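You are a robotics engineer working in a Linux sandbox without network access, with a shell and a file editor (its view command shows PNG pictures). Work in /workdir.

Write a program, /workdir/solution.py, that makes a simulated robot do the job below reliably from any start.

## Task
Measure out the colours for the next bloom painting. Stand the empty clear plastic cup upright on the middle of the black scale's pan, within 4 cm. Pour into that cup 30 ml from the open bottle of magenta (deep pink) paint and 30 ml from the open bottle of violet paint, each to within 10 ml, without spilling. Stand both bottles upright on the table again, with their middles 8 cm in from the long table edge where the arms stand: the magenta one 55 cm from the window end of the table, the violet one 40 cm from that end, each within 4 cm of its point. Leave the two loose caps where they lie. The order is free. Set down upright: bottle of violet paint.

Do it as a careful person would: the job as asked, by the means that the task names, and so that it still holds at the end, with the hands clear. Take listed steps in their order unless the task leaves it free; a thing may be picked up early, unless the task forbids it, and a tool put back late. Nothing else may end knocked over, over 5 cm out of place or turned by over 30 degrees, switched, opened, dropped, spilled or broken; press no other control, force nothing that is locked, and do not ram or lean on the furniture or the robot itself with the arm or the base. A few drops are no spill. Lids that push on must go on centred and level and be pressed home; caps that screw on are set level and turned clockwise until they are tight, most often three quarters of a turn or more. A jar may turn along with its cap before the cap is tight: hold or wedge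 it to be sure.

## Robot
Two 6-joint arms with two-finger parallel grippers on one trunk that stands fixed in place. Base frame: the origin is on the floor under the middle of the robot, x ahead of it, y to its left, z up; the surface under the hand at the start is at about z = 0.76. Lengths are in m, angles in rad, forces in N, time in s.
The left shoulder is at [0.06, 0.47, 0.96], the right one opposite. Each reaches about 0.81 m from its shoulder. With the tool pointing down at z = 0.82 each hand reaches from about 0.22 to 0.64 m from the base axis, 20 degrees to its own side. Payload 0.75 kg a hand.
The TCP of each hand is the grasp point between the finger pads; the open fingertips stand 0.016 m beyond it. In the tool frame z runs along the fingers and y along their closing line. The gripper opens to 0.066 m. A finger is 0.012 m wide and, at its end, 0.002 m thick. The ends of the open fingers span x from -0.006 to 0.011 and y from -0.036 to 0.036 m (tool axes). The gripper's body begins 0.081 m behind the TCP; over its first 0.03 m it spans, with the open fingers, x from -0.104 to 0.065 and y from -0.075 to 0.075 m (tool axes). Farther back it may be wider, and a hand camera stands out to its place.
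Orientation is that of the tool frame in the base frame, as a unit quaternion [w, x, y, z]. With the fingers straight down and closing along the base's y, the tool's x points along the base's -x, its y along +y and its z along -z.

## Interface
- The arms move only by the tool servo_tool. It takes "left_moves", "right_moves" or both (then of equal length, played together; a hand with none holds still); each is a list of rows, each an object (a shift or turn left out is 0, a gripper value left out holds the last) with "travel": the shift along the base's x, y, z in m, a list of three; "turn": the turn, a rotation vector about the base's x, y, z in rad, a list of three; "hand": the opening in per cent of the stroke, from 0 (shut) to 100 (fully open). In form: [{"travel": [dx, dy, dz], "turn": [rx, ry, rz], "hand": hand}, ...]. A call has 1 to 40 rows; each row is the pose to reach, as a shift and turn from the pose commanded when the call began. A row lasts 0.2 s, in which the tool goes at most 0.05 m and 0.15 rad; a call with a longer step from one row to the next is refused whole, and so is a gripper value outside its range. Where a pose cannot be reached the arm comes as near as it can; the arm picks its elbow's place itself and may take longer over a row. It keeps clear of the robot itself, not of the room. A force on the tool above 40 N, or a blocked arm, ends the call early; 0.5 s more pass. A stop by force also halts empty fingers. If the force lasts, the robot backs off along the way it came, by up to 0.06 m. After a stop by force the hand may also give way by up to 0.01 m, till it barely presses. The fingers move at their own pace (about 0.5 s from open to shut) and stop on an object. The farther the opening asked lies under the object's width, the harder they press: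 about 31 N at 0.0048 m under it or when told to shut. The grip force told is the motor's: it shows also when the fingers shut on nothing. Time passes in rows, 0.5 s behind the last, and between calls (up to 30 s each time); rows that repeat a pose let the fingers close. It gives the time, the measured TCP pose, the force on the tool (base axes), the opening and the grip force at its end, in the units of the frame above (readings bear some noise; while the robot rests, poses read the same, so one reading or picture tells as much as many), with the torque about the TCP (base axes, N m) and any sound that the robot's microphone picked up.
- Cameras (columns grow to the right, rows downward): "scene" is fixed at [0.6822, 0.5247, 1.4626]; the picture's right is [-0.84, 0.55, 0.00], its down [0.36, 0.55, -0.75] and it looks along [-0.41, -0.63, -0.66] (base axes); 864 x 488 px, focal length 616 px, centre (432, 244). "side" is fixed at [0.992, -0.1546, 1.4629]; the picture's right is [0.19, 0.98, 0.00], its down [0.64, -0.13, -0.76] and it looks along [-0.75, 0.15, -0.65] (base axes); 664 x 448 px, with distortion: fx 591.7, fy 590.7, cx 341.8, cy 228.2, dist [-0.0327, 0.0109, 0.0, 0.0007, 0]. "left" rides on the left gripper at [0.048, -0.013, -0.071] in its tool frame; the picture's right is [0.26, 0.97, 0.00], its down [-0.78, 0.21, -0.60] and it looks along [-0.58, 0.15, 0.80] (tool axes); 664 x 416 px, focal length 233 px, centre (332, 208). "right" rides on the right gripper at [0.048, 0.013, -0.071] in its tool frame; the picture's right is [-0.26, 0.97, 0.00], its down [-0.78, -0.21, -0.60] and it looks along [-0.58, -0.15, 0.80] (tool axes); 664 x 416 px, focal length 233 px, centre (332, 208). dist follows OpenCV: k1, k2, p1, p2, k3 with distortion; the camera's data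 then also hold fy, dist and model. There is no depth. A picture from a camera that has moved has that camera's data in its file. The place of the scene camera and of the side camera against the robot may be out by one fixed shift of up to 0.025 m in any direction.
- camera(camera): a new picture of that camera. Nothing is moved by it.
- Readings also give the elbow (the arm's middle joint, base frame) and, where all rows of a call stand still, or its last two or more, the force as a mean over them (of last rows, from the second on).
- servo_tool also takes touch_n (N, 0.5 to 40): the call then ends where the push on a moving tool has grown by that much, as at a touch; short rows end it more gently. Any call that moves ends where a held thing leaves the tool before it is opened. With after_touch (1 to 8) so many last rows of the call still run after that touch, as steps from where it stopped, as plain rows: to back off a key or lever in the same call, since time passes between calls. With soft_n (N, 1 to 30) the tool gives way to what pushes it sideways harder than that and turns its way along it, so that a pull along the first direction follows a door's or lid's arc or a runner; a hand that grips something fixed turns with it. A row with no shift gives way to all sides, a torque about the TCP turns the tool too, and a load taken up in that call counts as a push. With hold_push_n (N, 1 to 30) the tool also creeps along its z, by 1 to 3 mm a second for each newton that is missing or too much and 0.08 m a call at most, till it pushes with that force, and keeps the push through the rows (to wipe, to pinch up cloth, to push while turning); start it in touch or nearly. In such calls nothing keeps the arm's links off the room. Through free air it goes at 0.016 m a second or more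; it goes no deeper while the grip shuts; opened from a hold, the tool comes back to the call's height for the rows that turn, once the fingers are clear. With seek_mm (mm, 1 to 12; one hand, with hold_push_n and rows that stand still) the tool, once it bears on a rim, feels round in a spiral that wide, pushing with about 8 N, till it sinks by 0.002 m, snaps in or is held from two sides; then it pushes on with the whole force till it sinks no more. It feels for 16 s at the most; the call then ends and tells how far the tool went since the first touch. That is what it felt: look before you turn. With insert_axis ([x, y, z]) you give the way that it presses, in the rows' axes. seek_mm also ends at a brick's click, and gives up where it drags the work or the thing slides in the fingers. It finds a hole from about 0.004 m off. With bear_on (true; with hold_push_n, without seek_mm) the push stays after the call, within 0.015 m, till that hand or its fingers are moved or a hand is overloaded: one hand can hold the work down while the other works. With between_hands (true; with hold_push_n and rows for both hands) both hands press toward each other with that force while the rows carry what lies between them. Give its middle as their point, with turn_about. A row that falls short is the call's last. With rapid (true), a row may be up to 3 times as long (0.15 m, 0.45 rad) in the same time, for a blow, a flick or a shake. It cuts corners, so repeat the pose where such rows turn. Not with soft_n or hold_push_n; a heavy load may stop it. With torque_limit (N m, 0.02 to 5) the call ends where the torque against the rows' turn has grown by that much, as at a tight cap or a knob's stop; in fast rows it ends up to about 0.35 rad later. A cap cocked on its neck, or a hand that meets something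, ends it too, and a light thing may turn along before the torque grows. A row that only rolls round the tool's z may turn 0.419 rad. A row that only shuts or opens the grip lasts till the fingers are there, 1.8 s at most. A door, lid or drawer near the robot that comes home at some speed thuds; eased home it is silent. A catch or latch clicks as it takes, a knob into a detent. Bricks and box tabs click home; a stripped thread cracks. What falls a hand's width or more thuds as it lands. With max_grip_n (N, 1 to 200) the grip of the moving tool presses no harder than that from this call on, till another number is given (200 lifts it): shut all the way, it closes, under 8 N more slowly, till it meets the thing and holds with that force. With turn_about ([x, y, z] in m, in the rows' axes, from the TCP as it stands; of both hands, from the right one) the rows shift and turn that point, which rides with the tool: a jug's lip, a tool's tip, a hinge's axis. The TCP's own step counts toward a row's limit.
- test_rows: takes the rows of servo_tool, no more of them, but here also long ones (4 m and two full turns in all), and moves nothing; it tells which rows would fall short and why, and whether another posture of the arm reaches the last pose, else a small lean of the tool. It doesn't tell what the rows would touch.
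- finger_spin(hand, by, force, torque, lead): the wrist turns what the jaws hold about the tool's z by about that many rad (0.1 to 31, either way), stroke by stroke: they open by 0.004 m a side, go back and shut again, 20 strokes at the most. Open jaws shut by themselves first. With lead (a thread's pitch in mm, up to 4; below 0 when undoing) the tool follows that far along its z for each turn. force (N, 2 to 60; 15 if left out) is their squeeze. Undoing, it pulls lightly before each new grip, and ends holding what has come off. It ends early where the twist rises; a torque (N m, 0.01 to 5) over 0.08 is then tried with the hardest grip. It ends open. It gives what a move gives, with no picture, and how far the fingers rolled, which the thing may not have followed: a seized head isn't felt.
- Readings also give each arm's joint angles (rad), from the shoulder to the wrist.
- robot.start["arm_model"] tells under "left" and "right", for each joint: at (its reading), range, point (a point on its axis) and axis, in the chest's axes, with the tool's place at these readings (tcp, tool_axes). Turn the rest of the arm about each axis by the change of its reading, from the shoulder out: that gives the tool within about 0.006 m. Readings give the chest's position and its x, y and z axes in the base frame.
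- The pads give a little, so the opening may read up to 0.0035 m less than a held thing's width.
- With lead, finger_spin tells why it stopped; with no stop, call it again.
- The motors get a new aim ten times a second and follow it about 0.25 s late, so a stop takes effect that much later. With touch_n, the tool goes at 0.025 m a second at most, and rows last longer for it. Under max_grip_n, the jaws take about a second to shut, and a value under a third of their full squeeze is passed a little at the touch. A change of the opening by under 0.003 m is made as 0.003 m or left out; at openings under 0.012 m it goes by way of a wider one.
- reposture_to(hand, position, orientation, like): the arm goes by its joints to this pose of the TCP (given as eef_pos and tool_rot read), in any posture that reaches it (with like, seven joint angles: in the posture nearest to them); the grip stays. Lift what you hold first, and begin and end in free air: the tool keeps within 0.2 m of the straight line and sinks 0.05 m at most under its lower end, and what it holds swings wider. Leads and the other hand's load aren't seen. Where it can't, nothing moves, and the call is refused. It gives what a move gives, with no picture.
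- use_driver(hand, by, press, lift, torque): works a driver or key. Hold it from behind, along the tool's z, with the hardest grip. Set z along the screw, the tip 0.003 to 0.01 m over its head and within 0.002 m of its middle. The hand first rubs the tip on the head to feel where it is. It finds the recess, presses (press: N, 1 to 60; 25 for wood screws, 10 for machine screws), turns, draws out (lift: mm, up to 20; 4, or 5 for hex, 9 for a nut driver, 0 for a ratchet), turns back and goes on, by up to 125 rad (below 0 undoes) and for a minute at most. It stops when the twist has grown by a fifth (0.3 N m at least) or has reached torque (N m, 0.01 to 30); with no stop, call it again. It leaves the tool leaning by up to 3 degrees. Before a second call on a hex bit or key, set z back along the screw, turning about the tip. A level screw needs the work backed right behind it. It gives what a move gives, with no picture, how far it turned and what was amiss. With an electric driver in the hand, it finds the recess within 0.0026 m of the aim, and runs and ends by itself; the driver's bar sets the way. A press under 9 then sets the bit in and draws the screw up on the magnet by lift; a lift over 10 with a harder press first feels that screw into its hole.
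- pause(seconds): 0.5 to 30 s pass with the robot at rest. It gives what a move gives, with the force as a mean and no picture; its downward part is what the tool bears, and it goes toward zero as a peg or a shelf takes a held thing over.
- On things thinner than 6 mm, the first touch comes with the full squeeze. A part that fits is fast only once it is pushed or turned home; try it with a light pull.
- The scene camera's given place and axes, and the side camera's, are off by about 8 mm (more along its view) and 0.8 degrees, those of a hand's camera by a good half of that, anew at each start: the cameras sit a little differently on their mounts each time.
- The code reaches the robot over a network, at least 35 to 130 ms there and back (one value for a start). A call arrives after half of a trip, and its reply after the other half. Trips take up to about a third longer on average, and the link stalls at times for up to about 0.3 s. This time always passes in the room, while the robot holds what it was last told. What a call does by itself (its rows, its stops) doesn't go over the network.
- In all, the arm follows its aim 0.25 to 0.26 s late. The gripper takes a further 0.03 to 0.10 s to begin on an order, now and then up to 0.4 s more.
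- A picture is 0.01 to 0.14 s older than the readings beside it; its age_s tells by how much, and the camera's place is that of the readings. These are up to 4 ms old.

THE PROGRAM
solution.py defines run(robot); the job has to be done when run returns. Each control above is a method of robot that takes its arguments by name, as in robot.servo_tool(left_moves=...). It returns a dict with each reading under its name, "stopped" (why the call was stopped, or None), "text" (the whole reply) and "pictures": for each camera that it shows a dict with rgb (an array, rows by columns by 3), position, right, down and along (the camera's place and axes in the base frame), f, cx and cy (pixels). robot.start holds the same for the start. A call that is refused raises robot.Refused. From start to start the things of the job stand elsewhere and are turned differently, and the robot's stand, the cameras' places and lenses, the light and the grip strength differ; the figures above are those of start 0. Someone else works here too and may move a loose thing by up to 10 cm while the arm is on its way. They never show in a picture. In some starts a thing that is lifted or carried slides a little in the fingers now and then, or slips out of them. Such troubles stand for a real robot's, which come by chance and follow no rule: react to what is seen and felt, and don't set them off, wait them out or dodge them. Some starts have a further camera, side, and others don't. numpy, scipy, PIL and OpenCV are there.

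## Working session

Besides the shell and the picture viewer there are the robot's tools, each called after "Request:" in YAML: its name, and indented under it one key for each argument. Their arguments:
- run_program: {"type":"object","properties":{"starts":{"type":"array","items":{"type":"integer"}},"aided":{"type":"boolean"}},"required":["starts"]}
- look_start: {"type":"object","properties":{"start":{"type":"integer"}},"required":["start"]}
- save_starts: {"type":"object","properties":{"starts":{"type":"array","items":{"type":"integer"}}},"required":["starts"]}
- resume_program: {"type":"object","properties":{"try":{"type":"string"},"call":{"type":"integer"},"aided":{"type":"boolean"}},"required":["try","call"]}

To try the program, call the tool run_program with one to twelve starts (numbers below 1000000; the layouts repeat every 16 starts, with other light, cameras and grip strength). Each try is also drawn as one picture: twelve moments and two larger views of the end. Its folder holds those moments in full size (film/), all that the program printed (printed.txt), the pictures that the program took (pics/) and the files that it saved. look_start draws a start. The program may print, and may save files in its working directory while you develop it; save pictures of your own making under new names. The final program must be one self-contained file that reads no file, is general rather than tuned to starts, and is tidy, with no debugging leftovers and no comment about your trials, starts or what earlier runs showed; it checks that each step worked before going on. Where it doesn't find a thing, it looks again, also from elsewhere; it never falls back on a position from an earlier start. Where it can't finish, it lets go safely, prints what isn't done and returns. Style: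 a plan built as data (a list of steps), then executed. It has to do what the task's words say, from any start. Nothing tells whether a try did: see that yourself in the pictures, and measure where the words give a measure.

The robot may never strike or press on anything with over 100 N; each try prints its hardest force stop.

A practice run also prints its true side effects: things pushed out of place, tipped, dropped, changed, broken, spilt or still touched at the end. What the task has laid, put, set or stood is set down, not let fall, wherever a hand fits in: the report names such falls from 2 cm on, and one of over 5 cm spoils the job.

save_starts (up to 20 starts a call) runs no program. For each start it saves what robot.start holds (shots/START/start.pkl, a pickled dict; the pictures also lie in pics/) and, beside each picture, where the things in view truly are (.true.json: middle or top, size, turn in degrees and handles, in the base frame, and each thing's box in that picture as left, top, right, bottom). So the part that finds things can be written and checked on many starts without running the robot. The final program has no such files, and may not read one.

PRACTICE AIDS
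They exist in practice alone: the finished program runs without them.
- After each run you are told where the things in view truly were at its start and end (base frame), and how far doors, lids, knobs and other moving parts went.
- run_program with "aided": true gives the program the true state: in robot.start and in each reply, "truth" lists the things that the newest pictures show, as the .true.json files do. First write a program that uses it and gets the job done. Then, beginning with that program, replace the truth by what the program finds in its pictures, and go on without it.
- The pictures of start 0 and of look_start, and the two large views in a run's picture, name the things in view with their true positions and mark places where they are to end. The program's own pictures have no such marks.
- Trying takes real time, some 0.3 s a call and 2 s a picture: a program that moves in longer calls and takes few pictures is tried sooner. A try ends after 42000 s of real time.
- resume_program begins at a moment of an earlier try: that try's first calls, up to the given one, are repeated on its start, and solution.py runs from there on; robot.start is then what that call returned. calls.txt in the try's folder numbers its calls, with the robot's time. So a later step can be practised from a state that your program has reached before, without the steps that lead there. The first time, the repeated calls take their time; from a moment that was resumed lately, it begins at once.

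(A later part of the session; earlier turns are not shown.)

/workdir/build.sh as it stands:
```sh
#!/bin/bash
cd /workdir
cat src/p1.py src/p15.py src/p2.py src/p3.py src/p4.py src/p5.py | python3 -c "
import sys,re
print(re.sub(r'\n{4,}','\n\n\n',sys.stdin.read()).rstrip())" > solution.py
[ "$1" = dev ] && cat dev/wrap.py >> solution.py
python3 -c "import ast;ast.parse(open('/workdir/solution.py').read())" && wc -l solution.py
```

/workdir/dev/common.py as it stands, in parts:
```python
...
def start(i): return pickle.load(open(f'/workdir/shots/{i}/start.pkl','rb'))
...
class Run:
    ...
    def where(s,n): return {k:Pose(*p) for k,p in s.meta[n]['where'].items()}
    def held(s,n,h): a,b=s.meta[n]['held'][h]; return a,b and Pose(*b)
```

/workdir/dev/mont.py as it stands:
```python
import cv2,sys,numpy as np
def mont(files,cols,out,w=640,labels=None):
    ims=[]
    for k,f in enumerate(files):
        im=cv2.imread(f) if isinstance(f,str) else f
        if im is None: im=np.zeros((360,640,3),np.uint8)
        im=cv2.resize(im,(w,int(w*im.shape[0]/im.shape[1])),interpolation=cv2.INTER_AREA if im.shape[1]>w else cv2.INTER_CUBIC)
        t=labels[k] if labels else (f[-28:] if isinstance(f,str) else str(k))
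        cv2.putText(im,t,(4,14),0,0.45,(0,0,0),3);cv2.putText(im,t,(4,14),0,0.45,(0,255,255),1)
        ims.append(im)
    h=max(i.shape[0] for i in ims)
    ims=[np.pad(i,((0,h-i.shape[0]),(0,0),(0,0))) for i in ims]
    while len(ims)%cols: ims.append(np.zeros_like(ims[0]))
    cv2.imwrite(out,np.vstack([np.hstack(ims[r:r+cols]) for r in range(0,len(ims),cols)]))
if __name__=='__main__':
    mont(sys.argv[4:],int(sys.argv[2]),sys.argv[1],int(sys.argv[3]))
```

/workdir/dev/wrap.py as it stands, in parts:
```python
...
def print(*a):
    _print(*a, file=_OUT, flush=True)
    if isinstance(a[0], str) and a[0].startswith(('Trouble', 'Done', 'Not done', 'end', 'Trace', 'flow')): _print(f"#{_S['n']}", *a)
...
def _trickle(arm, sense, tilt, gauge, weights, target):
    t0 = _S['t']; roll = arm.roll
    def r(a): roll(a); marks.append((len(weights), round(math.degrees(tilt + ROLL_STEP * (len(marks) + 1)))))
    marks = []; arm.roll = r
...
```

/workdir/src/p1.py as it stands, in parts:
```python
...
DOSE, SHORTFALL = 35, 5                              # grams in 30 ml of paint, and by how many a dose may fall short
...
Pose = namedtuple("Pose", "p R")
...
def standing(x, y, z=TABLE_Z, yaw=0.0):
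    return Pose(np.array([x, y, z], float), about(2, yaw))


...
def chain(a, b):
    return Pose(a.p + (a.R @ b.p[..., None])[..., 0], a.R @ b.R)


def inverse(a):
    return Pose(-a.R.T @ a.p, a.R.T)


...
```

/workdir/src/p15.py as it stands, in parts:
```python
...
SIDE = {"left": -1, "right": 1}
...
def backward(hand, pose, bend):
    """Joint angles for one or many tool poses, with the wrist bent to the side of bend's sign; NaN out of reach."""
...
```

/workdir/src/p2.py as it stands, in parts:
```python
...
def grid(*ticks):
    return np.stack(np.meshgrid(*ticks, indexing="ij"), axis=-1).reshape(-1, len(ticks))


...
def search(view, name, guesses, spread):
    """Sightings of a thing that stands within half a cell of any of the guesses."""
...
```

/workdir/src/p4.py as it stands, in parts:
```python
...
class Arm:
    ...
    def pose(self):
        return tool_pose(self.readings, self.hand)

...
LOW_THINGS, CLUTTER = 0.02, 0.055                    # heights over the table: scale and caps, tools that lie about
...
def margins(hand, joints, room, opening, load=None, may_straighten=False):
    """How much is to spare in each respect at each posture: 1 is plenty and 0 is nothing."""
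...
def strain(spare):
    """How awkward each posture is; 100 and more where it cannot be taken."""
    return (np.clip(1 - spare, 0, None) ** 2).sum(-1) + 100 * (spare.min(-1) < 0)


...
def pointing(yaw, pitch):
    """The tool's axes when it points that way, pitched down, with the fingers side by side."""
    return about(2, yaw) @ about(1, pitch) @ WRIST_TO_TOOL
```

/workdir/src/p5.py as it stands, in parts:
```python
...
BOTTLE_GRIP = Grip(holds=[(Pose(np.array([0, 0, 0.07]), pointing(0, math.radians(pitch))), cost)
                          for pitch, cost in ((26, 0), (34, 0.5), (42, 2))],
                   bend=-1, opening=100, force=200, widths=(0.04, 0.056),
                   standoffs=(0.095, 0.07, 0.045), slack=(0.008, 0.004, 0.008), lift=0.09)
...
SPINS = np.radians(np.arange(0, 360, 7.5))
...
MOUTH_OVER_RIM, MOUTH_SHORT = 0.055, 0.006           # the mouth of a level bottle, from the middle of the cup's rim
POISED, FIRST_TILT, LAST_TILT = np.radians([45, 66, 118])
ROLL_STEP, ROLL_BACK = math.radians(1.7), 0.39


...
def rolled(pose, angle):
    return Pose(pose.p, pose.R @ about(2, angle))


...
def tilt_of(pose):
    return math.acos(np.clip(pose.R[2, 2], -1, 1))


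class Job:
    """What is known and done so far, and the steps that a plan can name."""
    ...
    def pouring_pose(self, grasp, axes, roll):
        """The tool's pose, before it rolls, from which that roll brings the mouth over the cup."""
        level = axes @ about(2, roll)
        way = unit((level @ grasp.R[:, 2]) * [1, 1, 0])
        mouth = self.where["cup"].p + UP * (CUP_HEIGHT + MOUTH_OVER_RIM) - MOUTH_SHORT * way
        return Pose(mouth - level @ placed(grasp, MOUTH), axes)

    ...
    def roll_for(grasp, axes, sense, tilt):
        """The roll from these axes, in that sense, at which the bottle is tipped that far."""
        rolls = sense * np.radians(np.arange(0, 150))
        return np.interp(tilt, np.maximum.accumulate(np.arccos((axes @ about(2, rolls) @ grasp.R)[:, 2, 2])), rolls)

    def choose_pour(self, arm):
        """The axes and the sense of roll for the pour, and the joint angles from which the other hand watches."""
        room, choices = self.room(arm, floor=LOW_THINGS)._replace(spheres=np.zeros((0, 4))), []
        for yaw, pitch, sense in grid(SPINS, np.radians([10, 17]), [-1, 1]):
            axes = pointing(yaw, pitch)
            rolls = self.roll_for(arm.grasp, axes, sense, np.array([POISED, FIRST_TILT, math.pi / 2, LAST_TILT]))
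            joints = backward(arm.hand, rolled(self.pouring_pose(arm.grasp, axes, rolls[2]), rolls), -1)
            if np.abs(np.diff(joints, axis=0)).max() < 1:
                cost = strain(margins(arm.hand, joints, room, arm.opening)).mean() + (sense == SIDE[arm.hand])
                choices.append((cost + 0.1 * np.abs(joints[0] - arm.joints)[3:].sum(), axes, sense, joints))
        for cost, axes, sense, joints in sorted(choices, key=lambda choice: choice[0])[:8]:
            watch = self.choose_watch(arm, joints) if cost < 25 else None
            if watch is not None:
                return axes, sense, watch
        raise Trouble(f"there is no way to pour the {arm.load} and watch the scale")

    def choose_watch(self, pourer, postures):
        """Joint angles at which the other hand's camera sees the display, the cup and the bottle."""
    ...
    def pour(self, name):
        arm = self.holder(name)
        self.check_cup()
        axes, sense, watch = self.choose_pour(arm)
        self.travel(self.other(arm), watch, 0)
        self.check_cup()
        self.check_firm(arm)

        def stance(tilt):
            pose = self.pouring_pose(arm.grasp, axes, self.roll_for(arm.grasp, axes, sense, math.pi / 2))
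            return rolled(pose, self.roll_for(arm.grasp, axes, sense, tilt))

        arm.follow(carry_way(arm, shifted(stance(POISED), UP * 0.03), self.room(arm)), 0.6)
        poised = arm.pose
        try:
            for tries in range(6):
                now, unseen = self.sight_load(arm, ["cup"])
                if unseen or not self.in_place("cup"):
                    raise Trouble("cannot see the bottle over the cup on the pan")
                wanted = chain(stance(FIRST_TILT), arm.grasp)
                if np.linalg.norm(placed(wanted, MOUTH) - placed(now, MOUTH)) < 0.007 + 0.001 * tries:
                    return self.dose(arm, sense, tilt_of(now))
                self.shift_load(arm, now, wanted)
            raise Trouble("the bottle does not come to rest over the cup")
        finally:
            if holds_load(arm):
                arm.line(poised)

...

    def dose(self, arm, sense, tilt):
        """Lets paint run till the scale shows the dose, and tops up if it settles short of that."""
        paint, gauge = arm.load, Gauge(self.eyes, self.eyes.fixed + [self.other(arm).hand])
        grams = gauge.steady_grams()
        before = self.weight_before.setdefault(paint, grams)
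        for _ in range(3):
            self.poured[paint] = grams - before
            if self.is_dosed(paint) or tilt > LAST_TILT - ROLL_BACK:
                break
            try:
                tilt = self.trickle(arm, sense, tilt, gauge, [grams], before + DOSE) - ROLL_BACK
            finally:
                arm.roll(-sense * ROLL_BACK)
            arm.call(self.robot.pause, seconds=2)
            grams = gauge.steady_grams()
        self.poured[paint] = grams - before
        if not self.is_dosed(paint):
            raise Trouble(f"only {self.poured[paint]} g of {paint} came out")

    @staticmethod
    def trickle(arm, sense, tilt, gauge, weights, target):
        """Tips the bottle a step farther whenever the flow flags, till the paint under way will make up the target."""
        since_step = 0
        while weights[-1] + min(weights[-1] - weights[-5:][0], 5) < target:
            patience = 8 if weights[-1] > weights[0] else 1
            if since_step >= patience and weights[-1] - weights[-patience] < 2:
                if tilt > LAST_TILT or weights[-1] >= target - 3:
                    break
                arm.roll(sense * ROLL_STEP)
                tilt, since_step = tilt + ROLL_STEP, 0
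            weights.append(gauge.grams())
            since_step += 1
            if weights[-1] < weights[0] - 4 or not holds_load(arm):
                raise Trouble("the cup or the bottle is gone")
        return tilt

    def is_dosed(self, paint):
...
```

```bash
cd /workdir && awk '/pick magenta/{f=1} f' runs/019_start100/dev.txt | cut -c1-200 | head -50; cat dev/common.py; cat dev/t10.py
```

```text
#229 t=130 pick magenta
  #233 loc scale [0.316 0.071 0.769] t0; violet [ 0.287 -0.235  0.834] t0; magenta [0.354 0.337 0.834] t0; cup [0.336 0.072 0.814] t0 
  #240 ahead left magenta (array([ 56,  -8, 136]), 'magenta [0.342 0.329 0.832] t5')
  #241 reach miss [-2  1  1] 0.2
  #242 ahead left magenta (array([ 57,   3, 110]), 'magenta [0.344 0.329 0.833] t4')
  #243 reach miss [-1  0 -2] 0.5
  #244 ahead left magenta (array([53,  2, 84]), 'magenta [0.344 0.327 0.835] t3')
  #245 reach miss [-1  0 -1] 0.5
  #246 fingers magenta 0.52 [-3  2  0] -2 open 0.0659 None None
  #248 fingers magenta 0.49 [ 1  0 -1] -1 open 0.049 None None
  #250 fingers magenta 0.53 [ 1  0 -1] 0 open 0.049 None None
#250 t=156 pour magenta
  #253 loc scale [0.317 0.071 0.769] t0; violet [ 0.288 -0.235  0.834] t0; cup [0.336 0.072 0.813] t0 
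Trouble: there is no way to pour the magenta and watch the scale.
  #258 loc scale [0.317 0.071 0.769] t0; violet [ 0.288 -0.235  0.834] t0; cup [0.336 0.072 0.813] t0 
  #261 fingers magenta 0.54 [ 1  0 -1] -1 open 0.049 None None
  #264 loc scale [0.316 0.071 0.769] t0; magenta [0.362 0.348 0.924] t1 
  #265 reach miss [-2  0 -1] 0.4
  #266 fingers magenta 0.40 [ 0  0 -1] 0 open 0.049 None None
  #269 loc scale [0.315 0.07  0.769] t0; magenta [0.352 0.338 0.858] t0 
  #275 touched 0.024 None
#278 t=177 survey None
  #286 loc scale [0.316 0.07  0.769] t0; magenta [0.354 0.335 0.834] t0; violet [ 0.286 -0.235  0.834] t0; cup [0.335 0.072 0.813] t0 
#286 t=186 pick magenta
  #290 loc scale [0.316 0.07  0.769] t0; violet [ 0.286 -0.235  0.834] t0; magenta [0.354 0.335 0.834] t0; cup [0.335 0.072 0.813] t0 
  #294 ahead left magenta (array([ 56,  -7, 136]), 'magenta [0.343 0.327 0.832] t4')
  #295 reach miss [0 0 0] 0.2
  #296 ahead left magenta (array([ 57,   3, 109]), 'magenta [0.344 0.327 0.833] t4')
  #297 reach miss [-2  0 -2] 0.7
  #298 ahead left magenta (array([54,  3, 84]), 'magenta [0.344 0.325 0.835] t2')
  #299 reach miss [-1  0 -1] 0.4
  #300 fingers magenta 0.50 [-4  4 -1] 0 open 0.0659 None None
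  #302 fingers magenta 0.42 [0 0 0] 0 open 0.0493 None None
  #304 fingers magenta 0.48 [1 0 0] -1 open 0.0493 None None
#304 t=205 pour magenta
  #307 loc scale [0.316 0.07  0.769] t0; violet [ 0.287 -0.235  0.834] t0; cup [0.336 0.072 0.813] t0 
  #311 loc scale [0.316 0.071 0.769] t0; violet [ 0.287 -0.235  0.834] t0; cup [0.336 0.072 0.814] t0 
  #312 fingers magenta 0.44 [ 1  0 -1] 0 open 0.0493 None None
  #314 fingers magenta 0.52 [ 1  0 -1] -1 open 0.0493 None None
  #317 loc scale [0.319 0.071 0.769] t0; cup [0.338 0.072 0.814] t0; magenta [ 0.384 -0.003  0.941] t46 
  #318 reach miss [1 0 0] 0.6
  #319 fingers magenta 0.50 [1 0 0] -2 open 0.0493 None None
  #322 loc scale [0.315 0.071 0.769] t0; cup [0.334 0.072 0.814] t0; magenta [ 0.371 -0.002  0.902] t65 
  #328 steady 42 (0.9585676193237305, 0.8911033868789673)
  weights right [89]42 [91]47 48 48 49 49 50 50 51 51 52 52 53 53 54 54 55 55 55 56 56 57 57 57 57 58 58 58 59 59 59 60 60 60 60 61 61 61 62 62 62 62 63 63 63 63 [92]66 66 66 67 67 68 68 68 69 69 70 7
  #437 steady 76 (0.9589927196502686, 0.9257559776306152)
#438 t=245 place magenta
  #441 loc scale [0.319 0.071 0.769] t0; violet [ 0.287 -0.235  0.834] t0; cup [0.339 0.071 0.814] t0 
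  #444 fingers magenta 0.52 [ 0 -2  0] 0 open 0.0493 None None
  #447 loc scale [0.32  0.071 0.769] t0; magenta [ 0.289 -0.086  0.926] t1 
import pickle,json,glob,sys,time,os
sys.path.insert(0,'/workdir/dev')
for f in sorted(glob.glob('/workdir/src/p*.py')): exec(compile(open(f).read(),f,'exec'))
from mont import mont
np.set_printoptions(suppress=True,linewidth=200,precision=3)
def start(i): return pickle.load(open(f'/workdir/shots/{i}/start.pkl','rb'))
def truth(i):
    i%=16; th={}
    for k in range(i,40,16):
      for f in glob.glob(f'/workdir/shots/{k}/pics/*.true.json'):
        for t in json.load(open(f))['things']: th[t['name']]=t
    o={n:standing(*th[m]['centre'][:2]) for n,m in [('cup','mixing cup'),('scale','paint scale'),('violet','bottle of violet paint'),('magenta','bottle of magenta paint')]}
    o['table']=standing(th['front of the table']['top'][0]-0.13,-0.64); return o
def pic(path):
    d=json.load(open(path.replace('.png','.json'))); d['rgb']=cv2.imread(path)[:,:,::-1].copy(); return d
def draw(view,sightings,k=3,crop=True,pad=15,shapes={}):
    im=cv2.resize(view.rgb[:,:,::-1],None,fx=k,fy=k,interpolation=cv2.INTER_CUBIC); allp=[]
    for s in sightings:
        for o in outlines(view,shapes.get(s.name) or SHAPES[s.name],s.pose):
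            for u in view.project(placed(s.pose,o.points)):
                if abs(u).max()<3000: cv2.circle(im,tuple(((u+.5)*k).astype(int)),1,(0,255,0),-1); allp.append(u)
        for u in s.pixels: cv2.circle(im,tuple(((u+.5)*k).astype(int)),1,(0,0,255),-1)
    if crop and allp:
        a=np.clip(np.min(allp,0)-pad,0,view.size-20);b=np.clip(np.max(allp,0)+pad,20,view.size); c=(a+b)/2; h=(b-a).max()/2
        im=cv2.getRectSubPix(im,(int(2*h*k),int(2*h*k)),tuple(c*k))
    return im
class Run:
    def __init__(s,k):
        s.dir=glob.glob('/workdir/runs/%03d_start%s'%(int(k.split(':')[0]),k.split(':')[1]))[0]; s.log=pickle.load(open(s.dir+'/log.pkl','rb'))
        cams=[l[0] for l in s.log if l[1]=='camera']; fs=sorted(glob.glob(s.dir+'/pics/*.png'),key=lambda f:int(os.path.basename(f).split('_')[0]))
        s.file=dict(zip(cams,fs[len(fs)-len(cams):])); s.meta={l[0]:l[3] for l in s.log if l[1]=='view'}
        s.reply={l[0]:l[4] for l in s.log if l[1] not in('view','follow','ocr')}
    def view(s,n):
        f=s.file[n]; v=View(f.split('_')[-1][:-4],pic(f)); m=s.meta[n]
        v.pose=Pose(*m['pose']); v.tool=m['tool'] and Pose(*m['tool']); v.blockers=m['blockers']; v.covers=m['covers']
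        if v.tool: v.opening=[r for k,r in s.reply.items() if k<n and 'left_opening' in r or k==n and 0][-1][v.name+'_opening'] if n>3 else .066
        return v
    def where(s,n): return {k:Pose(*p) for k,p in s.meta[n]['where'].items()}
    def held(s,n,h): a,b=s.meta[n]['held'][h]; return a,b and Pose(*b)
# offline planner test with a perfect kinematic robot
exec(open('/workdir/dev/common.py').read())
def setq(j,h,q):
    t=forward(h,q); j.readings[h+'_joint angles']=np.insert(q,2,0); j.readings[h+'_eef_pos']=t.p; j.readings[h+'_tool_rot']=np.roll(Rotation.from_matrix(t.R).as_quat(),1)
def follow(self,path,pace=1,opening=None):
    if not np.isfinite(path).all() or np.abs(np.diff(path,axis=0)).max()>1: raise Trouble('follow')
    setq(J,self.hand,path[-1]); self.goal=path[-1]
    if opening is not None: J.readings[self.hand+'_opening']=opening*.00066
Arm.follow=follow; Arm.reposture=lambda s,q:setq(J,s.hand,q)
def grip(s,o,f=0): J.readings[s.hand+'_opening']=o*.00066 if o else (.003 if s.load=='cup' else .05)
Arm.grip=grip
Arm.touch_down=lambda s,h:s.line(shifted(s.pose,-UP*h))
between_fingers=lambda v,n,g,p:(1,g)
class FR:
    def __init__(s,i): s.start=start(i)
def trial(i,seed=None,verbose=True):
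    global J
    J=Job(FR(i)); T=truth(i); J.where.update({k:v for k,v in T.items() if k!='table'}); J.eyes.corner=T['table']; log=[]
    if seed is not None:
        r=np.random.default_rng(seed)
        for _ in range(999):
            n=r.choice(['cup','violet','magenta']); a=r.uniform(0,6.3); p=shifted(T[n],r.uniform(.04,.1)*np.array([np.cos(a),np.sin(a),0]))
            if p.p[0]>T['table'].p[0]+.03 and J.eyes.inside_scale(p)<-.04 and all(np.linalg.norm(p.p-T[m].p)>.075 for m in('cup','violet','magenta') if m!=n): break
        J.where[n]=p; log.append(f'moved {n} {p.p[:2]}')
    for h in SIDE: J.eyes.mount[h]=chain(inverse(tool_pose(J.readings,h)),View(h,J.robot.start['pictures'][h]).pose)
    J.eyes.view=lambda c:None; J.eyes.locate=lambda *a:[]
    J.eyes.seen_ahead=lambda a,n,e:chain(inverse(a.pose),e)
    J.eyes.true_tool=lambda v:J.holder('cup').pose
    def dose(arm,sense,tilt): J.poured[arm.load]=30; w=J.other(arm); log.append(f'   pour q {arm.joints.round(2)} yaw {np.degrees(np.arctan2(*arm.pose.R[1::-1,2])):.0f} sense {sense} watch {(w.pose.p-J.where["cup"].p).round(2)} {w.joints.round(1)}')
    J.dose=dose
    og=J.release
    def rel(arm): log.append(f'   set {arm.load} q {arm.joints.round(2)} yaw {np.degrees(np.arctan2(*arm.pose.R[1::-1,2])):.0f} min margin {margins(arm.hand,arm.joints,J.room(arm,floor=0),.066).min():.2f}'); og(arm)
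    J.release=rel
    t0=time.time()
    try:
        for a in J.arms.values(): J.retire(a)
        for a,n in make_plan(J):
            log.append(a+' '+n); getattr(J,a)(n)
            if a=='pick': arm=J.holder(n); log[-1]+=f' {arm.hand} q {arm.joints.round(2)} yaw {np.degrees(np.arctan2(*arm.pose.R[1::-1,2])):.0f} pitch {-np.degrees(np.arcsin(arm.pose.R[2,2])):.0f}'
        for a in J.arms.values(): J.retire(a)
        if verbose: print(i,round(time.time()-t0,1),'\n  '+'\n  '.join(l for l in log if not l.startswith(('place','pour'))))
    except Trouble as e: print(i,seed,'FAIL',e,log[0],log[-1])
if __name__=='__main__':
  if sys.argv[1]=='r':
    for s in range(int(sys.argv[2]),int(sys.argv[3])): trial(s%16,s,False)
  else:
    for i in map(int,sys.argv[2:]): trial(i,None,sys.argv[1]=='v')
```

View /workdir/runs/019_start100/film.png

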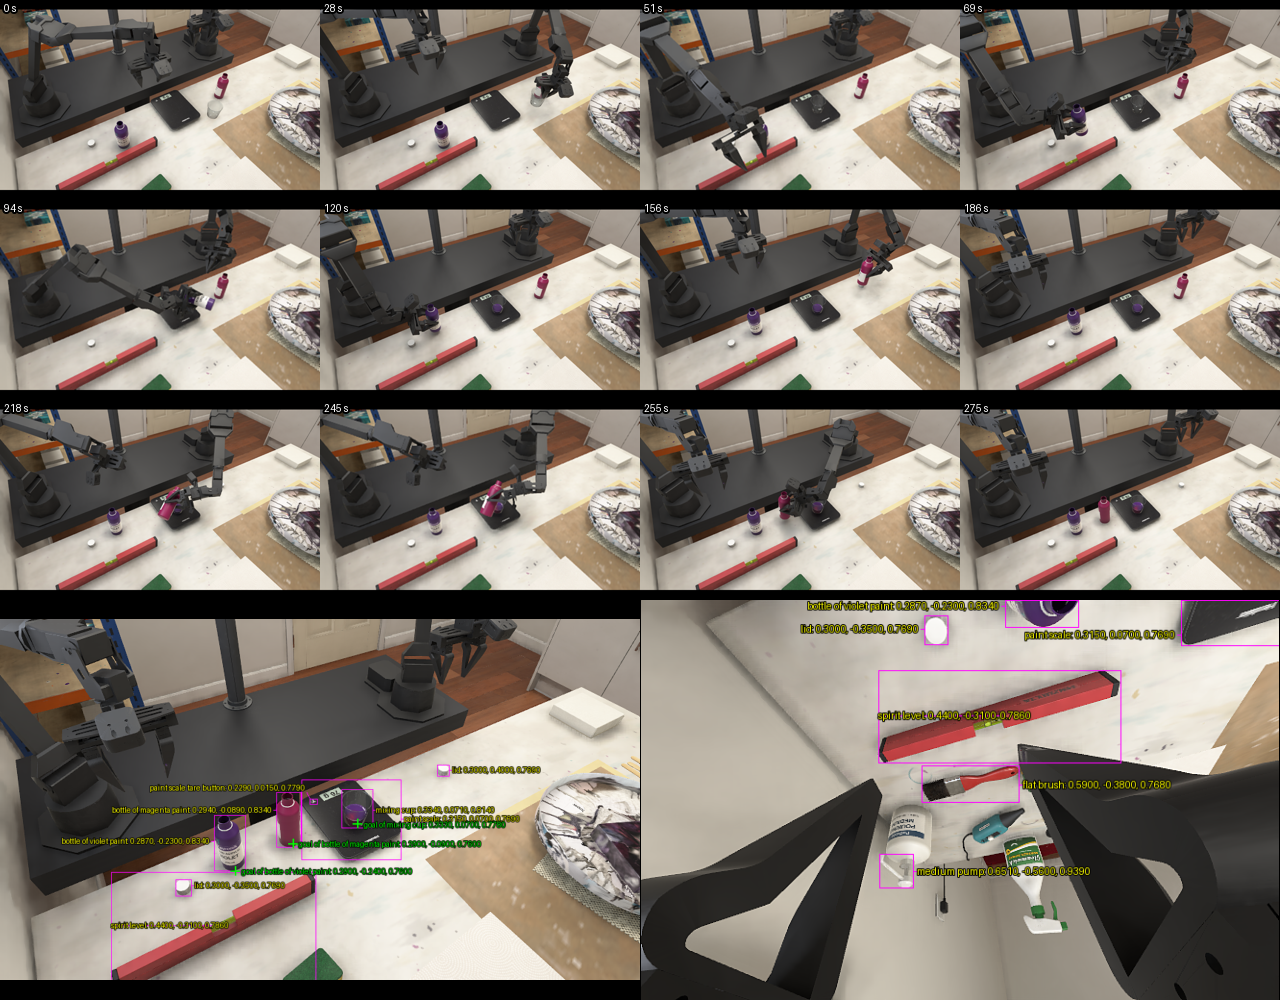

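```bash
cd /workdir && export OMP_NUM_THREADS=1 OPENBLAS_NUM_THREADS=1 && cat > dev/t19.py <<'EOF'
# replay choose_pour at a moment
exec(open('/workdir/dev/common.py').read())
import re
def job_at(k,N):
    r=Run(k); ms=[n for n in sorted(r.meta) if n<=N]; m=r.meta[ms[-1]]
    class FR: start=dict(start(0))
    FR.start.update([rep for n,rep in sorted(r.reply.items()) if n<=N and 'left_opening' in rep][-1])
    J=Job(FR()); J.where.update(r.where(ms[-1]))
    c=re.search(r'corner \(array\(\[(.*?)\]\), (.*?)\)',open(r.dir+'/dev.txt').read()); J.eyes.corner=standing(*eval(c[1]),math.radians(float(c[2])))
    for h,a in J.arms.items(): a.load,a.grasp=r.held(ms[-1],h)
    for n in ms:
        c=r.file[n].split('_')[-1][:-4]; q=r.meta[n]
        if c in SIDE: J.eyes.mount[c]=chain(inverse(Pose(*q['tool'])),Pose(*q['pose']))
    return J
if __name__=='__main__':
    J=job_at(sys.argv[1],int(sys.argv[2])); arm=[a for a in J.arms.values() if a.load][0]
    print(inverse(arm.grasp).p, np.degrees(np.arcsin(inverse(arm.grasp).R[2,2])), arm.joints)
    room=J.room(arm,floor=LOW_THINGS)._replace(spheres=np.zeros((0,4))); ch=[]
    for yaw,pitch,sense in grid(SPINS,np.radians([10,17]),[-1,1]):
        axes=pointing(yaw,pitch); rolls=J.roll_for(arm.grasp,axes,sense,np.array([POISED,FIRST_TILT,math.pi/2,LAST_TILT]))
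        joints=backward(arm.hand,rolled(J.pouring_pose(arm.grasp,axes,rolls[2]),rolls),-1)
        if np.abs(np.diff(joints,axis=0)).max()<1:
            cost=strain(margins(arm.hand,joints,room,arm.opening)).mean()+(sense==SIDE[arm.hand])
            ch.append((cost+0.1*np.abs(joints[0]-arm.joints)[3:].sum(),np.degrees(yaw),np.degrees(pitch),sense,joints))
    for c in sorted(ch,key=lambda c:c[0])[:20]:
        ok=[]
        for s in range(4):
            J.lookout=s; ok.append(J.choose_watch(arm,c[4]) is not None)
        print(np.round(c[:4],2),c[4][2],ok)
EOF
python3 dev/t19.py 19:100 253
```

```text
[-0.    -0.001  0.068] -36.110503613269536 [-0.045  0.101  2.243 -2.169 -1.246  0.852]
[ 25.98 240.    17.     1.  ] [ 0.659  0.806  1.336 -1.755 -1.301 -0.751] [True, True, True, True]
[ 25.98 232.5   17.     1.  ] [ 0.673  0.865  1.216 -1.823 -1.412 -0.713] [True, True, True, True]
[ 25.99 247.5   17.     1.  ] [ 0.649  0.75   1.45  -1.672 -1.194 -0.796] [True, True, True, True]
[ 26.02 255.    17.     1.  ] [ 0.643  0.697  1.557 -1.573 -1.092 -0.85 ] [True, True, True, True]
[ 26.05 262.5   17.     1.  ] [ 0.642  0.646  1.66  -1.455 -0.996 -0.916] [True, True, True, True]
[ 26.07 225.    17.     1.  ] [ 0.691  0.928  1.089 -1.879 -1.526 -0.679] [True, True, True, True]
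[ 26.08 270.    17.     1.  ] [ 0.648  0.599  1.755 -1.314 -0.908 -0.997] [True, True, True, True]
[ 26.11 277.5   17.     1.  ] [ 0.66   0.555  1.844 -1.147 -0.83  -1.096] [True, True, True, True]
[ 26.15 285.    17.     1.  ] [ 0.68   0.515  1.926 -0.95  -0.764 -1.215] [True, True, True, True]
[ 26.19 292.5   17.     1.  ] [ 0.708  0.48   1.998 -0.723 -0.714 -1.355] [True, True, True, True]
[ 26.24 300.    17.     1.  ] [ 0.744  0.449  2.06  -0.469 -0.684 -1.513] [True, True, True, True]
[ 26.28 307.5   17.     1.  ] [ 0.788  0.424  2.111 -0.197 -0.675 -1.679] [True, True, True, True]
[ 26.32 315.    17.     1.  ] [ 0.84   0.405  2.149  0.082 -0.688 -1.843] [True, True, True, True]
[ 26.37 322.5   17.     1.  ] [ 0.896  0.394  2.174  0.354 -0.723 -1.994] [True, True, True, True]
[ 26.5 330.   17.    1. ] [ 0.956  0.389  2.183  0.61  -0.775 -2.125] [True, True, True, True]
[ 26.57 240.    10.     1.  ] [ 0.645  0.854  1.332 -1.646 -1.372 -0.726] [True, True, True, True]
[ 26.58 247.5   10.     1.  ] [ 0.634  0.798  1.451 -1.558 -1.274 -0.787] [True, True, True, True]
[ 26.6 255.   10.    1. ] [ 0.628  0.744  1.563 -1.454 -1.184 -0.856] [True, True, True, True]
[ 26.6 232.5  10.    1. ] [ 0.66   0.915  1.206 -1.717 -1.476 -0.672] [True, True, True, True]
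[ 26.62 217.5   17.     1.  ] [ 0.711  0.995  0.954 -1.922 -1.644 -0.647] [True, True, True, True]
```

```bash
cd /workdir && export OMP_NUM_THREADS=1 OPENBLAS_NUM_THREADS=1 && cat > dev/t20.py <<'EOF'
exec(open('/workdir/dev/t19.py').read().split("if __name__")[0])
for k,N in [a.split('@') for a in sys.argv[1:]]:
    J=job_at(k,int(N)); arm=[a for a in J.arms.values() if a.load][0]
    print(k,N,inverse(arm.grasp).p, np.degrees(np.arcsin(inverse(arm.grasp).R[2,2])))
    room=J.room(arm,floor=LOW_THINGS)._replace(spheres=np.zeros((0,4)))
    for sense in (-1,1):
      for pitch in (3,10,17,24):
        ch=[]
        for yaw in SPINS:
            axes=pointing(yaw,math.radians(pitch)); rolls=J.roll_for(arm.grasp,axes,sense,np.array([POISED,FIRST_TILT,math.pi/2,LAST_TILT]))
            joints=backward(arm.hand,rolled(J.pouring_pose(arm.grasp,axes,rolls[2]),rolls),-1)
            if np.abs(np.diff(joints,axis=0)).max()<1:
                m=margins(arm.hand,joints,room,arm.opening); ch.append((strain(m).mean(),np.degrees(yaw),m,rolls,joints))
        c=min(ch,key=lambda c:c[0]); print(sense,pitch,round(c[0],2),round(c[1]),'rolls',np.degrees(c[3]).round(),'min',c[2].min(1),c[2].argmin(1),'maxstep',np.abs(np.diff(c[4],axis=0)).max().round(2))
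EOF
python3 dev/t20.py 19:100@253 19:100@307; grep -h "^#.*pour" runs/01[2456]*/dev.txt | wc -l
```

```text
19:100 253 [-0.    -0.001  0.068] -36.110503613269536
-1 3 52.17 255 rolls [ -33.  -62.  -92. -128.] min [ 0.164 -0.099  0.295 -0.498] [ 8  7  7 12] maxstep 0.63
-1 10 26.45 7 rolls [ -41.  -68.  -97. -136.] min [ 0.272  0.11   0.505 -0.265] [ 7  7  7 12] maxstep 0.67
-1 17 25.87 7 rolls [ -46.  -72. -103. -146.] min [ 0.332  0.244  0.684 -0.005] [ 6  6  6 12] maxstep 0.76
-1 24 0.46 352 rolls [ -51.  -77. -109. -149.] min [0.424 0.374 0.846 0.27 ] [ 6  6  6 12] maxstep 0.7
1 3 52.17 308 rolls [ 33.  62.  92. 128.] min [ 0.164 -0.099  0.295 -0.498] [ 9  3  3 12] maxstep 0.63
1 10 26.45 255 rolls [ 41.  68.  97. 136.] min [ 0.273  0.11   0.505 -0.265] [ 3  3  3 12] maxstep 0.67
1 17 25.87 262 rolls [ 46.  72. 103. 146.] min [ 0.332  0.244  0.684 -0.005] [ 2  2  2 12] maxstep 0.76
1 24 0.46 232 rolls [ 51.  77. 109. 149.] min [0.424 0.374 0.846 0.27 ] [ 2  2  2 12] maxstep 0.7
19:100 307 [0.    0.001 0.067] -35.49952085629769
-1 3 52.02 255 rolls [ -34.  -62.  -92. -128.] min [ 0.164 -0.063  0.348 -0.449] [ 7  7  7 12] maxstep 0.62
-1 10 26.32 7 rolls [ -41.  -68.  -97. -135.] min [ 0.277  0.15   0.557 -0.211] [ 6  7  7 12] maxstep 0.67
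-1 17 0.77 315 rolls [ -46.  -72. -103. -145.] min [0.347 0.279 0.726 0.049] [ 6  6  6 12] maxstep 0.74
-1 24 0.4 345 rolls [ -51.  -77. -109. -149.] min [0.446 0.412 0.888 0.324] [ 6  6  6 12] maxstep 0.71
1 3 52.02 285 rolls [ 34.  62.  92. 128.] min [ 0.164 -0.063  0.348 -0.448] [ 3  3  3 12] maxstep 0.62
1 10 26.32 248 rolls [ 41.  68.  97. 135.] min [ 0.278  0.151  0.557 -0.211] [ 2  3  3 12] maxstep 0.67
1 17 0.77 285 rolls [ 46.  72. 103. 145.] min [0.347 0.279 0.726 0.049] [ 2  2  2 12] maxstep 0.74
1 24 0.4 278 rolls [ 51.  77. 109. 149.] min [0.447 0.412 0.888 0.325] [ 2  2  2 12] maxstep 0.71
43
```

```bash
cd /workdir && python3 - <<'EOF'
import glob,re
out=[]
for f in sorted(glob.glob('runs/01[1-9]*/dev.txt')):
    for l in open(f):
        if l.startswith('  weights'):
            m=[int(x) for x in re.findall(r'\[(\d+)\]',l)]
            if m: out.append((f.split('/')[1].replace('_start',':'),m[0],m[-1]))
print(' '.join(f'{k}={a}-{b}' for k,a,b in out))
EOF
sed -n '/def pouring_pose/,/def choose_watch/p' src/p5.py | head -5; export OMP_NUM_THREADS=1 OPENBLAS_NUM_THREADS=1; sed -i 's/J.eyes.locate=lambda \*a:\[\]/J.eyes.locate=lambda *a,**k:[]/' dev/t10.py; python3 dev/t10.py v $(seq 0 15) | grep -E "^[0-9]|pick (v|m)" | sed 's/q \[.*\]//' | tr '\n' ' ' | sed 's/  */ /g'
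```

```text
011:5=90-95 011:5=92-97 012:1=95-100 012:1=90-95 012:2=94-96 012:2=89-92 012:4=93-95 012:4=101-103 012:7=93-97 012:7=91-96 012:8=90-93 012:8=92-96 012:9=90-91 012:9=87-92 014:10=95-99 014:10=87-94 015:11=88-89 015:11=93-94 015:12=88-93 015:12=91-95 015:13=100-101 015:13=89-94 015:14=93-94 015:14=91-96 015:15=87-91 015:15=92-95 015:21=93-97 015:21=90-93 015:37=88-90 015:37=93-98 015:48=94-99 015:48=95-100 015:51=87-93 015:51=92-94 015:54=92-93 015:54=91-96 015:69=88-91 015:69=88-90 015:85=88-93 015:85=90-93 016:13=94-99 016:13=89-92 016:69=88-93 016:69=90-92 017:69=88-93 017:69=88-91 018:13=93-99 018:13=91-94 019:100=92-98 019:100=89-92
    def pouring_pose(self, grasp, axes, roll):
        """The tool's pose, before it rolls, from which that roll brings the mouth over the cup."""
        level = axes @ about(2, roll)
        way = unit((level @ grasp.R[:, 2]) * [1, 1, 0])
        mouth = self.where["cup"].p + UP * (CUP_HEIGHT + MOUTH_OVER_RIM) - MOUTH_SHORT * way
0 1.4 pick violet right yaw 60 pitch 26 pick magenta left yaw -75 pitch 26 1 1.2 pick violet right yaw 67 pitch 26 pick magenta left yaw -53 pitch 26 2 1.3 pick violet right yaw 75 pitch 26 pick magenta left yaw -112 pitch 26 3 1.3 pick violet right yaw 67 pitch 26 pick magenta left yaw -75 pitch 26 4 1.2 pick violet right yaw 75 pitch 26 pick magenta left yaw -105 pitch 34 5 1.3 pick violet right yaw 60 pitch 26 pick magenta left yaw -90 pitch 26 6 1.4 pick violet right yaw 52 pitch 26 pick magenta left yaw -75 pitch 26 7 1.3 pick violet right yaw 67 pitch 26 pick magenta left yaw -53 pitch 26 8 1.4 pick violet right yaw 60 pitch 26 pick magenta left yaw -83 pitch 26 9 1.2 pick violet right yaw 60 pitch 26 pick magenta left yaw -60 pitch 26 10 1.4 pick violet right yaw 67 pitch 26 pick magenta left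 yaw -83 pitch 26 11 1.3 pick violet right yaw 60 pitch 26 pick magenta left yaw -60 pitch 26 12 1.3 pick violet right yaw 67 pitch 26 pick magenta left yaw -75 pitch 26 13 1.3 pick violet right yaw 68 pitch 26 pick magenta left yaw 45 pitch 26 14 1.5 pick violet right yaw 67 pitch 26 pick magenta left yaw -60 pitch 26 15 1.3 pick violet right yaw 68 pitch 26 pick magenta left yaw 7 pitch 26 
```

```bash
cd /workdir && export OMP_NUM_THREADS=1 OPENBLAS_NUM_THREADS=1 && cat > dev/sub.py <<'EOF'
def sub(path, pairs):
    s = open(path).read()
    for a, b in pairs:
        assert s.count(a) == 1, (path, a, s.count(a))
        s = s.replace(a, b)
    open(path, 'w').write(s)
EOF
python3 - <<'EOF'
import sys; sys.path.insert(0,'dev')
from sub import sub
sub('src/p5.py',[
('np.radians([45, 66, 118])','np.radians([45, 66, 108])'),
('''ROLL_STEP, ROLL_BACK = math.radians(1.7), 0.39
''','''POURING_PITCHES = {10: 0.4, 17: 0, 24: 1}            # of the hand in degrees, each with a cost
ROLL_STEP, ROLL_BACK = math.radians(1.7), 0.39
'''),
('''grid(SPINS, np.radians([10, 17]), [-1, 1]):
            axes = pointing(yaw, pitch)
''','''grid(SPINS, list(POURING_PITCHES), [-1, 1]):
            axes = pointing(yaw, math.radians(pitch))
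'''),
('''                cost = strain(margins(arm.hand, joints, room, arm.opening)).mean() + (sense == SIDE[arm.hand])
                choices.append((cost + 0.1 * np.abs(joints[0] - arm.joints)[3:].sum(), axes, sense, joints))
''','''                cost = strain(margins(arm.hand, joints, room, arm.opening)).mean() + POURING_PITCHES[pitch]
                cost += (sense == SIDE[arm.hand]) + 0.1 * np.abs(joints[0] - arm.joints)[3:].sum()
                choices.append((cost, axes, sense, joints))
'''),
('''                    return self.dose(arm, sense, tilt_of(now))
''','''                    true_axes = now.R @ arm.grasp.R.T
                    return self.dose(arm, sense, abs(self.roll_for(arm.grasp, true_axes, sense, LAST_TILT)))
'''),
('''    def dose(self, arm, sense, tilt):
''','''    def dose(self, arm, sense, roll_left):
'''),
('''or tilt > LAST_TILT - ROLL_BACK:''','''or roll_left < ROLL_BACK:'''),
('''                tilt = self.trickle(arm, sense, tilt, gauge, [grams], before + DOSE) - ROLL_BACK
''','''                roll_left = self.trickle(arm, sense, roll_left, gauge, [grams], before + DOSE) + ROLL_BACK
'''),
('''    def trickle(arm, sense, tilt, gauge''','''    def trickle(arm, sense, roll_left, gauge'''),
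('''if tilt > LAST_TILT or weights''','''if roll_left < 0 or weights'''),
('''tilt, since_step = tilt + ROLL_STEP, 0''','''roll_left, since_step = roll_left - ROLL_STEP, 0'''),
('''        return tilt
''','''        return roll_left
'''),
])
sub('src/p5.py',[('{10: 0.4, 17: 0, 24: 1} ','{10: 0, 17: 0, 24: 1}   ')])
sub('dev/wrap.py',[("round(math.degrees(tilt + ROLL_STEP * (len(marks) + 1)))","round(math.degrees(tilt - ROLL_STEP * (len(marks) + 1)))")])
sub('dev/t10.py',[("sense {sense} watch","pitch {-np.degrees(np.arcsin(arm.pose.R[2,2])):.0f} left {np.degrees(tilt):.0f} sense {sense} watch"),
("if __name__=='__main__':","if os.environ.get('HOLD'): BOTTLE_GRIP.holds[:]=[(Pose(np.array([0,0,float(os.environ.get('HZ',.07))]),pointing(0,math.radians(float(os.environ['HOLD'])))),0)]\nif __name__=='__main__':")])
EOF
for h in "" 36 44; do echo "HOLD=$h"; HOLD=$h python3 dev/t10.py v $(seq 0 15) | grep -E "FAIL|pour q" | sed 's/pour q \[[^]]*\]//; s/watch.*//; s/yaw //; s/pitch /p/; s/left /l/; s/sense /s/' | tr '\n' ';' | sed 's/  */ /g'; echo; done; git -C /workdir status 2>/dev/null | head -1
```

```text
HOLD=
 82 p17 l49 s-1.0 ; -90 p17 l49 s1.0 ; 75 p17 l49 s-1.0 ; -90 p17 l49 s1.0 ; 82 p17 l49 s-1.0 ; -105 p17 l49 s1.0 ; 75 p17 l49 s-1.0 ; -98 p17 l49 s1.0 ; 90 p17 l49 s-1.0 ; -128 p17 l54 s1.0 ; 67 p17 l49 s-1.0 ; -83 p17 l49 s1.0 ; 75 p17 l49 s-1.0 ; -90 p17 l49 s1.0 ; 30 p10 l48 s-1.0 ; -83 p17 l49 s1.0 ; 30 p10 l48 s-1.0 ; -105 p17 l49 s1.0 ; 75 p17 l49 s-1.0 ; -83 p17 l49 s1.0 ; 75 p17 l49 s-1.0 ; -105 p17 l49 s1.0 ; 30 p10 l48 s-1.0 ; -83 p17 l49 s1.0 ; 68 p17 l49 s-1.0 ; -83 p17 l49 s1.0 ; 83 p17 l49 s-1.0 ; -0 p17 l49 s1.0 ; 75 p17 l49 s-1.0 ; -83 p17 l49 s1.0 ; 75 p17 l49 s-1.0 ; -15 p17 l49 s1.0 ;
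HOLD=36
 82 p17 l56 s-1.0 ; -22 p17 l56 s1.0 ; 75 p17 l56 s-1.0 ; -105 p17 l56 s1.0 ; 82 p17 l56 s-1.0 ; -105 p17 l56 s1.0 ; 75 p17 l56 s-1.0 ; -105 p17 l56 s1.0 ; 90 p17 l56 s-1.0 ; -120 p17 l56 s1.0 ; 67 p17 l56 s-1.0 ; -90 p17 l56 s1.0 ; 75 p17 l56 s-1.0 ; -105 p17 l56 s1.0 ; 37 p10 l54 s-1.0 ; -105 p17 l56 s1.0 ; 38 p10 l54 s-1.0 ; -105 p17 l56 s1.0 ; 75 p17 l56 s-1.0 ; -105 p17 l56 s1.0 ; 75 p17 l56 s-1.0 ; -105 p17 l56 s1.0 ; 38 p10 l54 s-1.0 ; -15 p17 l56 s1.0 ; 67 p17 l56 s-1.0 ; -90 p17 l56 s1.0 ; 82 p17 l56 s-1.0 ; -22 p17 l56 s1.0 ; 75 p17 l56 s-1.0 ; -105 p17 l56 s1.0 ; 75 p17 l56 s-1.0 ; -30 p17 l56 s1.0 ;
HOLD=44
 90 p24 l75 s-1.0 ; -75 p24 l75 s1.0 ; 67 p24 l75 s-1.0 ; -105 p24 l75 s1.0 ; 82 p24 l75 s-1.0 ; -112 p24 l75 s1.0 ;3 None FAIL there is no free way to carry the violet pick cup lq [0.25 0.18 1.9 0.16 1.05 0.04] -98 p82 pour violet; 90 p24 l75 s-1.0 ; -128 p24 l75 s1.0 ; 67 p24 l75 s-1.0 ; -90 p24 l75 s1.0 ; 68 p24 l75 s-1.0 ; -105 p24 l75 s1.0 ; 53 p24 l75 s1.0 ; -98 p24 l75 s1.0 ; 68 p24 l75 s-1.0 ; -105 p24 l75 s1.0 ; 67 p24 l75 s-1.0 ; -105 p24 l75 s1.0 ;10 None FAIL there is no free way to carry the violet pick cup lq [ 0.45 0.36 1.63 -0.15 1.15 -0.02] 60 p82 pour violet;11 None FAIL there is no free way to carry the violet pick cup lq [0.14 0.46 1.46 0.15 1.2 0.09] -90 p82 pour violet; 67 p24 l75 s-1.0 ; -75 p24 l75 s1.0 ; 83 p24 l75 s-1.0 ; -75 p24 l75 s1.0 ;14 None FAIL there is no free way to carry the violet pick cup lq [0.02 0.31 1.71 0.15 1.11 0.09] -83 p82 pour violet; 82 p24 l75 s-1.0 ; -75 p24 l75 s1.0 ;
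```

```bash
cd /workdir && export OMP_NUM_THREADS=1 OPENBLAS_NUM_THREADS=1 && (python3 dev/t10.py r 0 160 > /tmp/a.txt & python3 dev/t10.py r 160 320 > /tmp/b.txt; wait); cat /tmp/a.txt /tmp/b.txt | cut -c1-170
```

```text
(no output)
```

```bash
cd /workdir && ./build.sh dev
```

```text
1574 solution.py
```

Request:
run_program:
  starts: [116]

```text
start 116: the program ran to its end; ended at 252 s after 408 calls; force stops 0; side effects: none; picture: runs/020_start116/film.png
truly, at the start (base frame, m): mixing cup middle [0.438, 0.212, 0.796], turned 96.0 degrees; paint scale pan top [0.333, 0.07, 0.778], turned -90.0 degrees; bottle of magenta paint middle [0.352, 0.333, 0.834], turned -67.0 degrees; front of the table top [0.34, -0.17, 0.76], turned -90.0 degrees; bottle of violet paint middle [0.367, -0.23, 0.834], turned 59.0 degrees; paint scale tare button middle [0.229, 0.015, 0.779], slid to -0.0 (shut 0.0, open 0.002); paint scale middle [0.315, 0.07, 0.769], turned -90.0 degrees; lid middle [0.3, 0.4, 0.769], turned -90.0 degrees; spirit level middle [0.44, -0.31, 0.786], turned -90.0 degrees; lid middle [0.3, -0.35, 0.769], turned -90.0 degrees; sponge middle [0.61, -0.21, 0.776]
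truly, at the end (base frame, m): mixing cup middle [0.335, 0.07, 0.814], turned 73.0 degrees; paint scale pan top [0.333, 0.07, 0.778], turned -90.0 degrees; bottle of magenta paint middle [0.281, -0.089, 0.834], turned -114.0 degrees; front of the table top [0.34, -0.17, 0.76], turned -90.0 degrees; bottle of violet paint middle [0.286, -0.239, 0.834], turned 69.0 degrees; paint scale middle [0.315, 0.07, 0.769], turned -90.0 degrees; lid middle [0.3, -0.35, 0.769], turned -90.0 degrees; spirit level middle [0.44, -0.31, 0.786], turned -90.0 degrees; paint scale tare button middle [0.229, 0.015, 0.779], slid to -0.0 (shut 0.0, open 0.002); lid middle [0.3, 0.4, 0.769], turned -90.0 degrees
truly, parts that move: paint scale tare button slides from 0 (shut) to 2 (open) mm: -0 at the start, -0 to -0 on the way, -0 at the end; paint tray turns from 0 (shut) to 360 (open) degrees: 0 at the start, 0 to 0 on the way, 0 at the end; medium pump slides from 0 (shut) to 13 (open) mm: -0 at the start, -0 to -0 on the way, -0 at the end; blower switch slides from 0 (shut) to 14 (open) mm: 0 at the start, 0 to 0 on the way, 0 at the end; dial turns from 0 (shut) to 355 (open) degrees: 0 at the start, 0 to 0 on the way, 0 at the end; gas knob of the torch turns from 0 (shut) to 90 (open) degrees: 0 at the start, 0 to 0 on the way, 0 at the end
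#408 Done: 34 g of violet, 34 g of magenta in the cup.
#408 end #408 t=251 cpu=19
```

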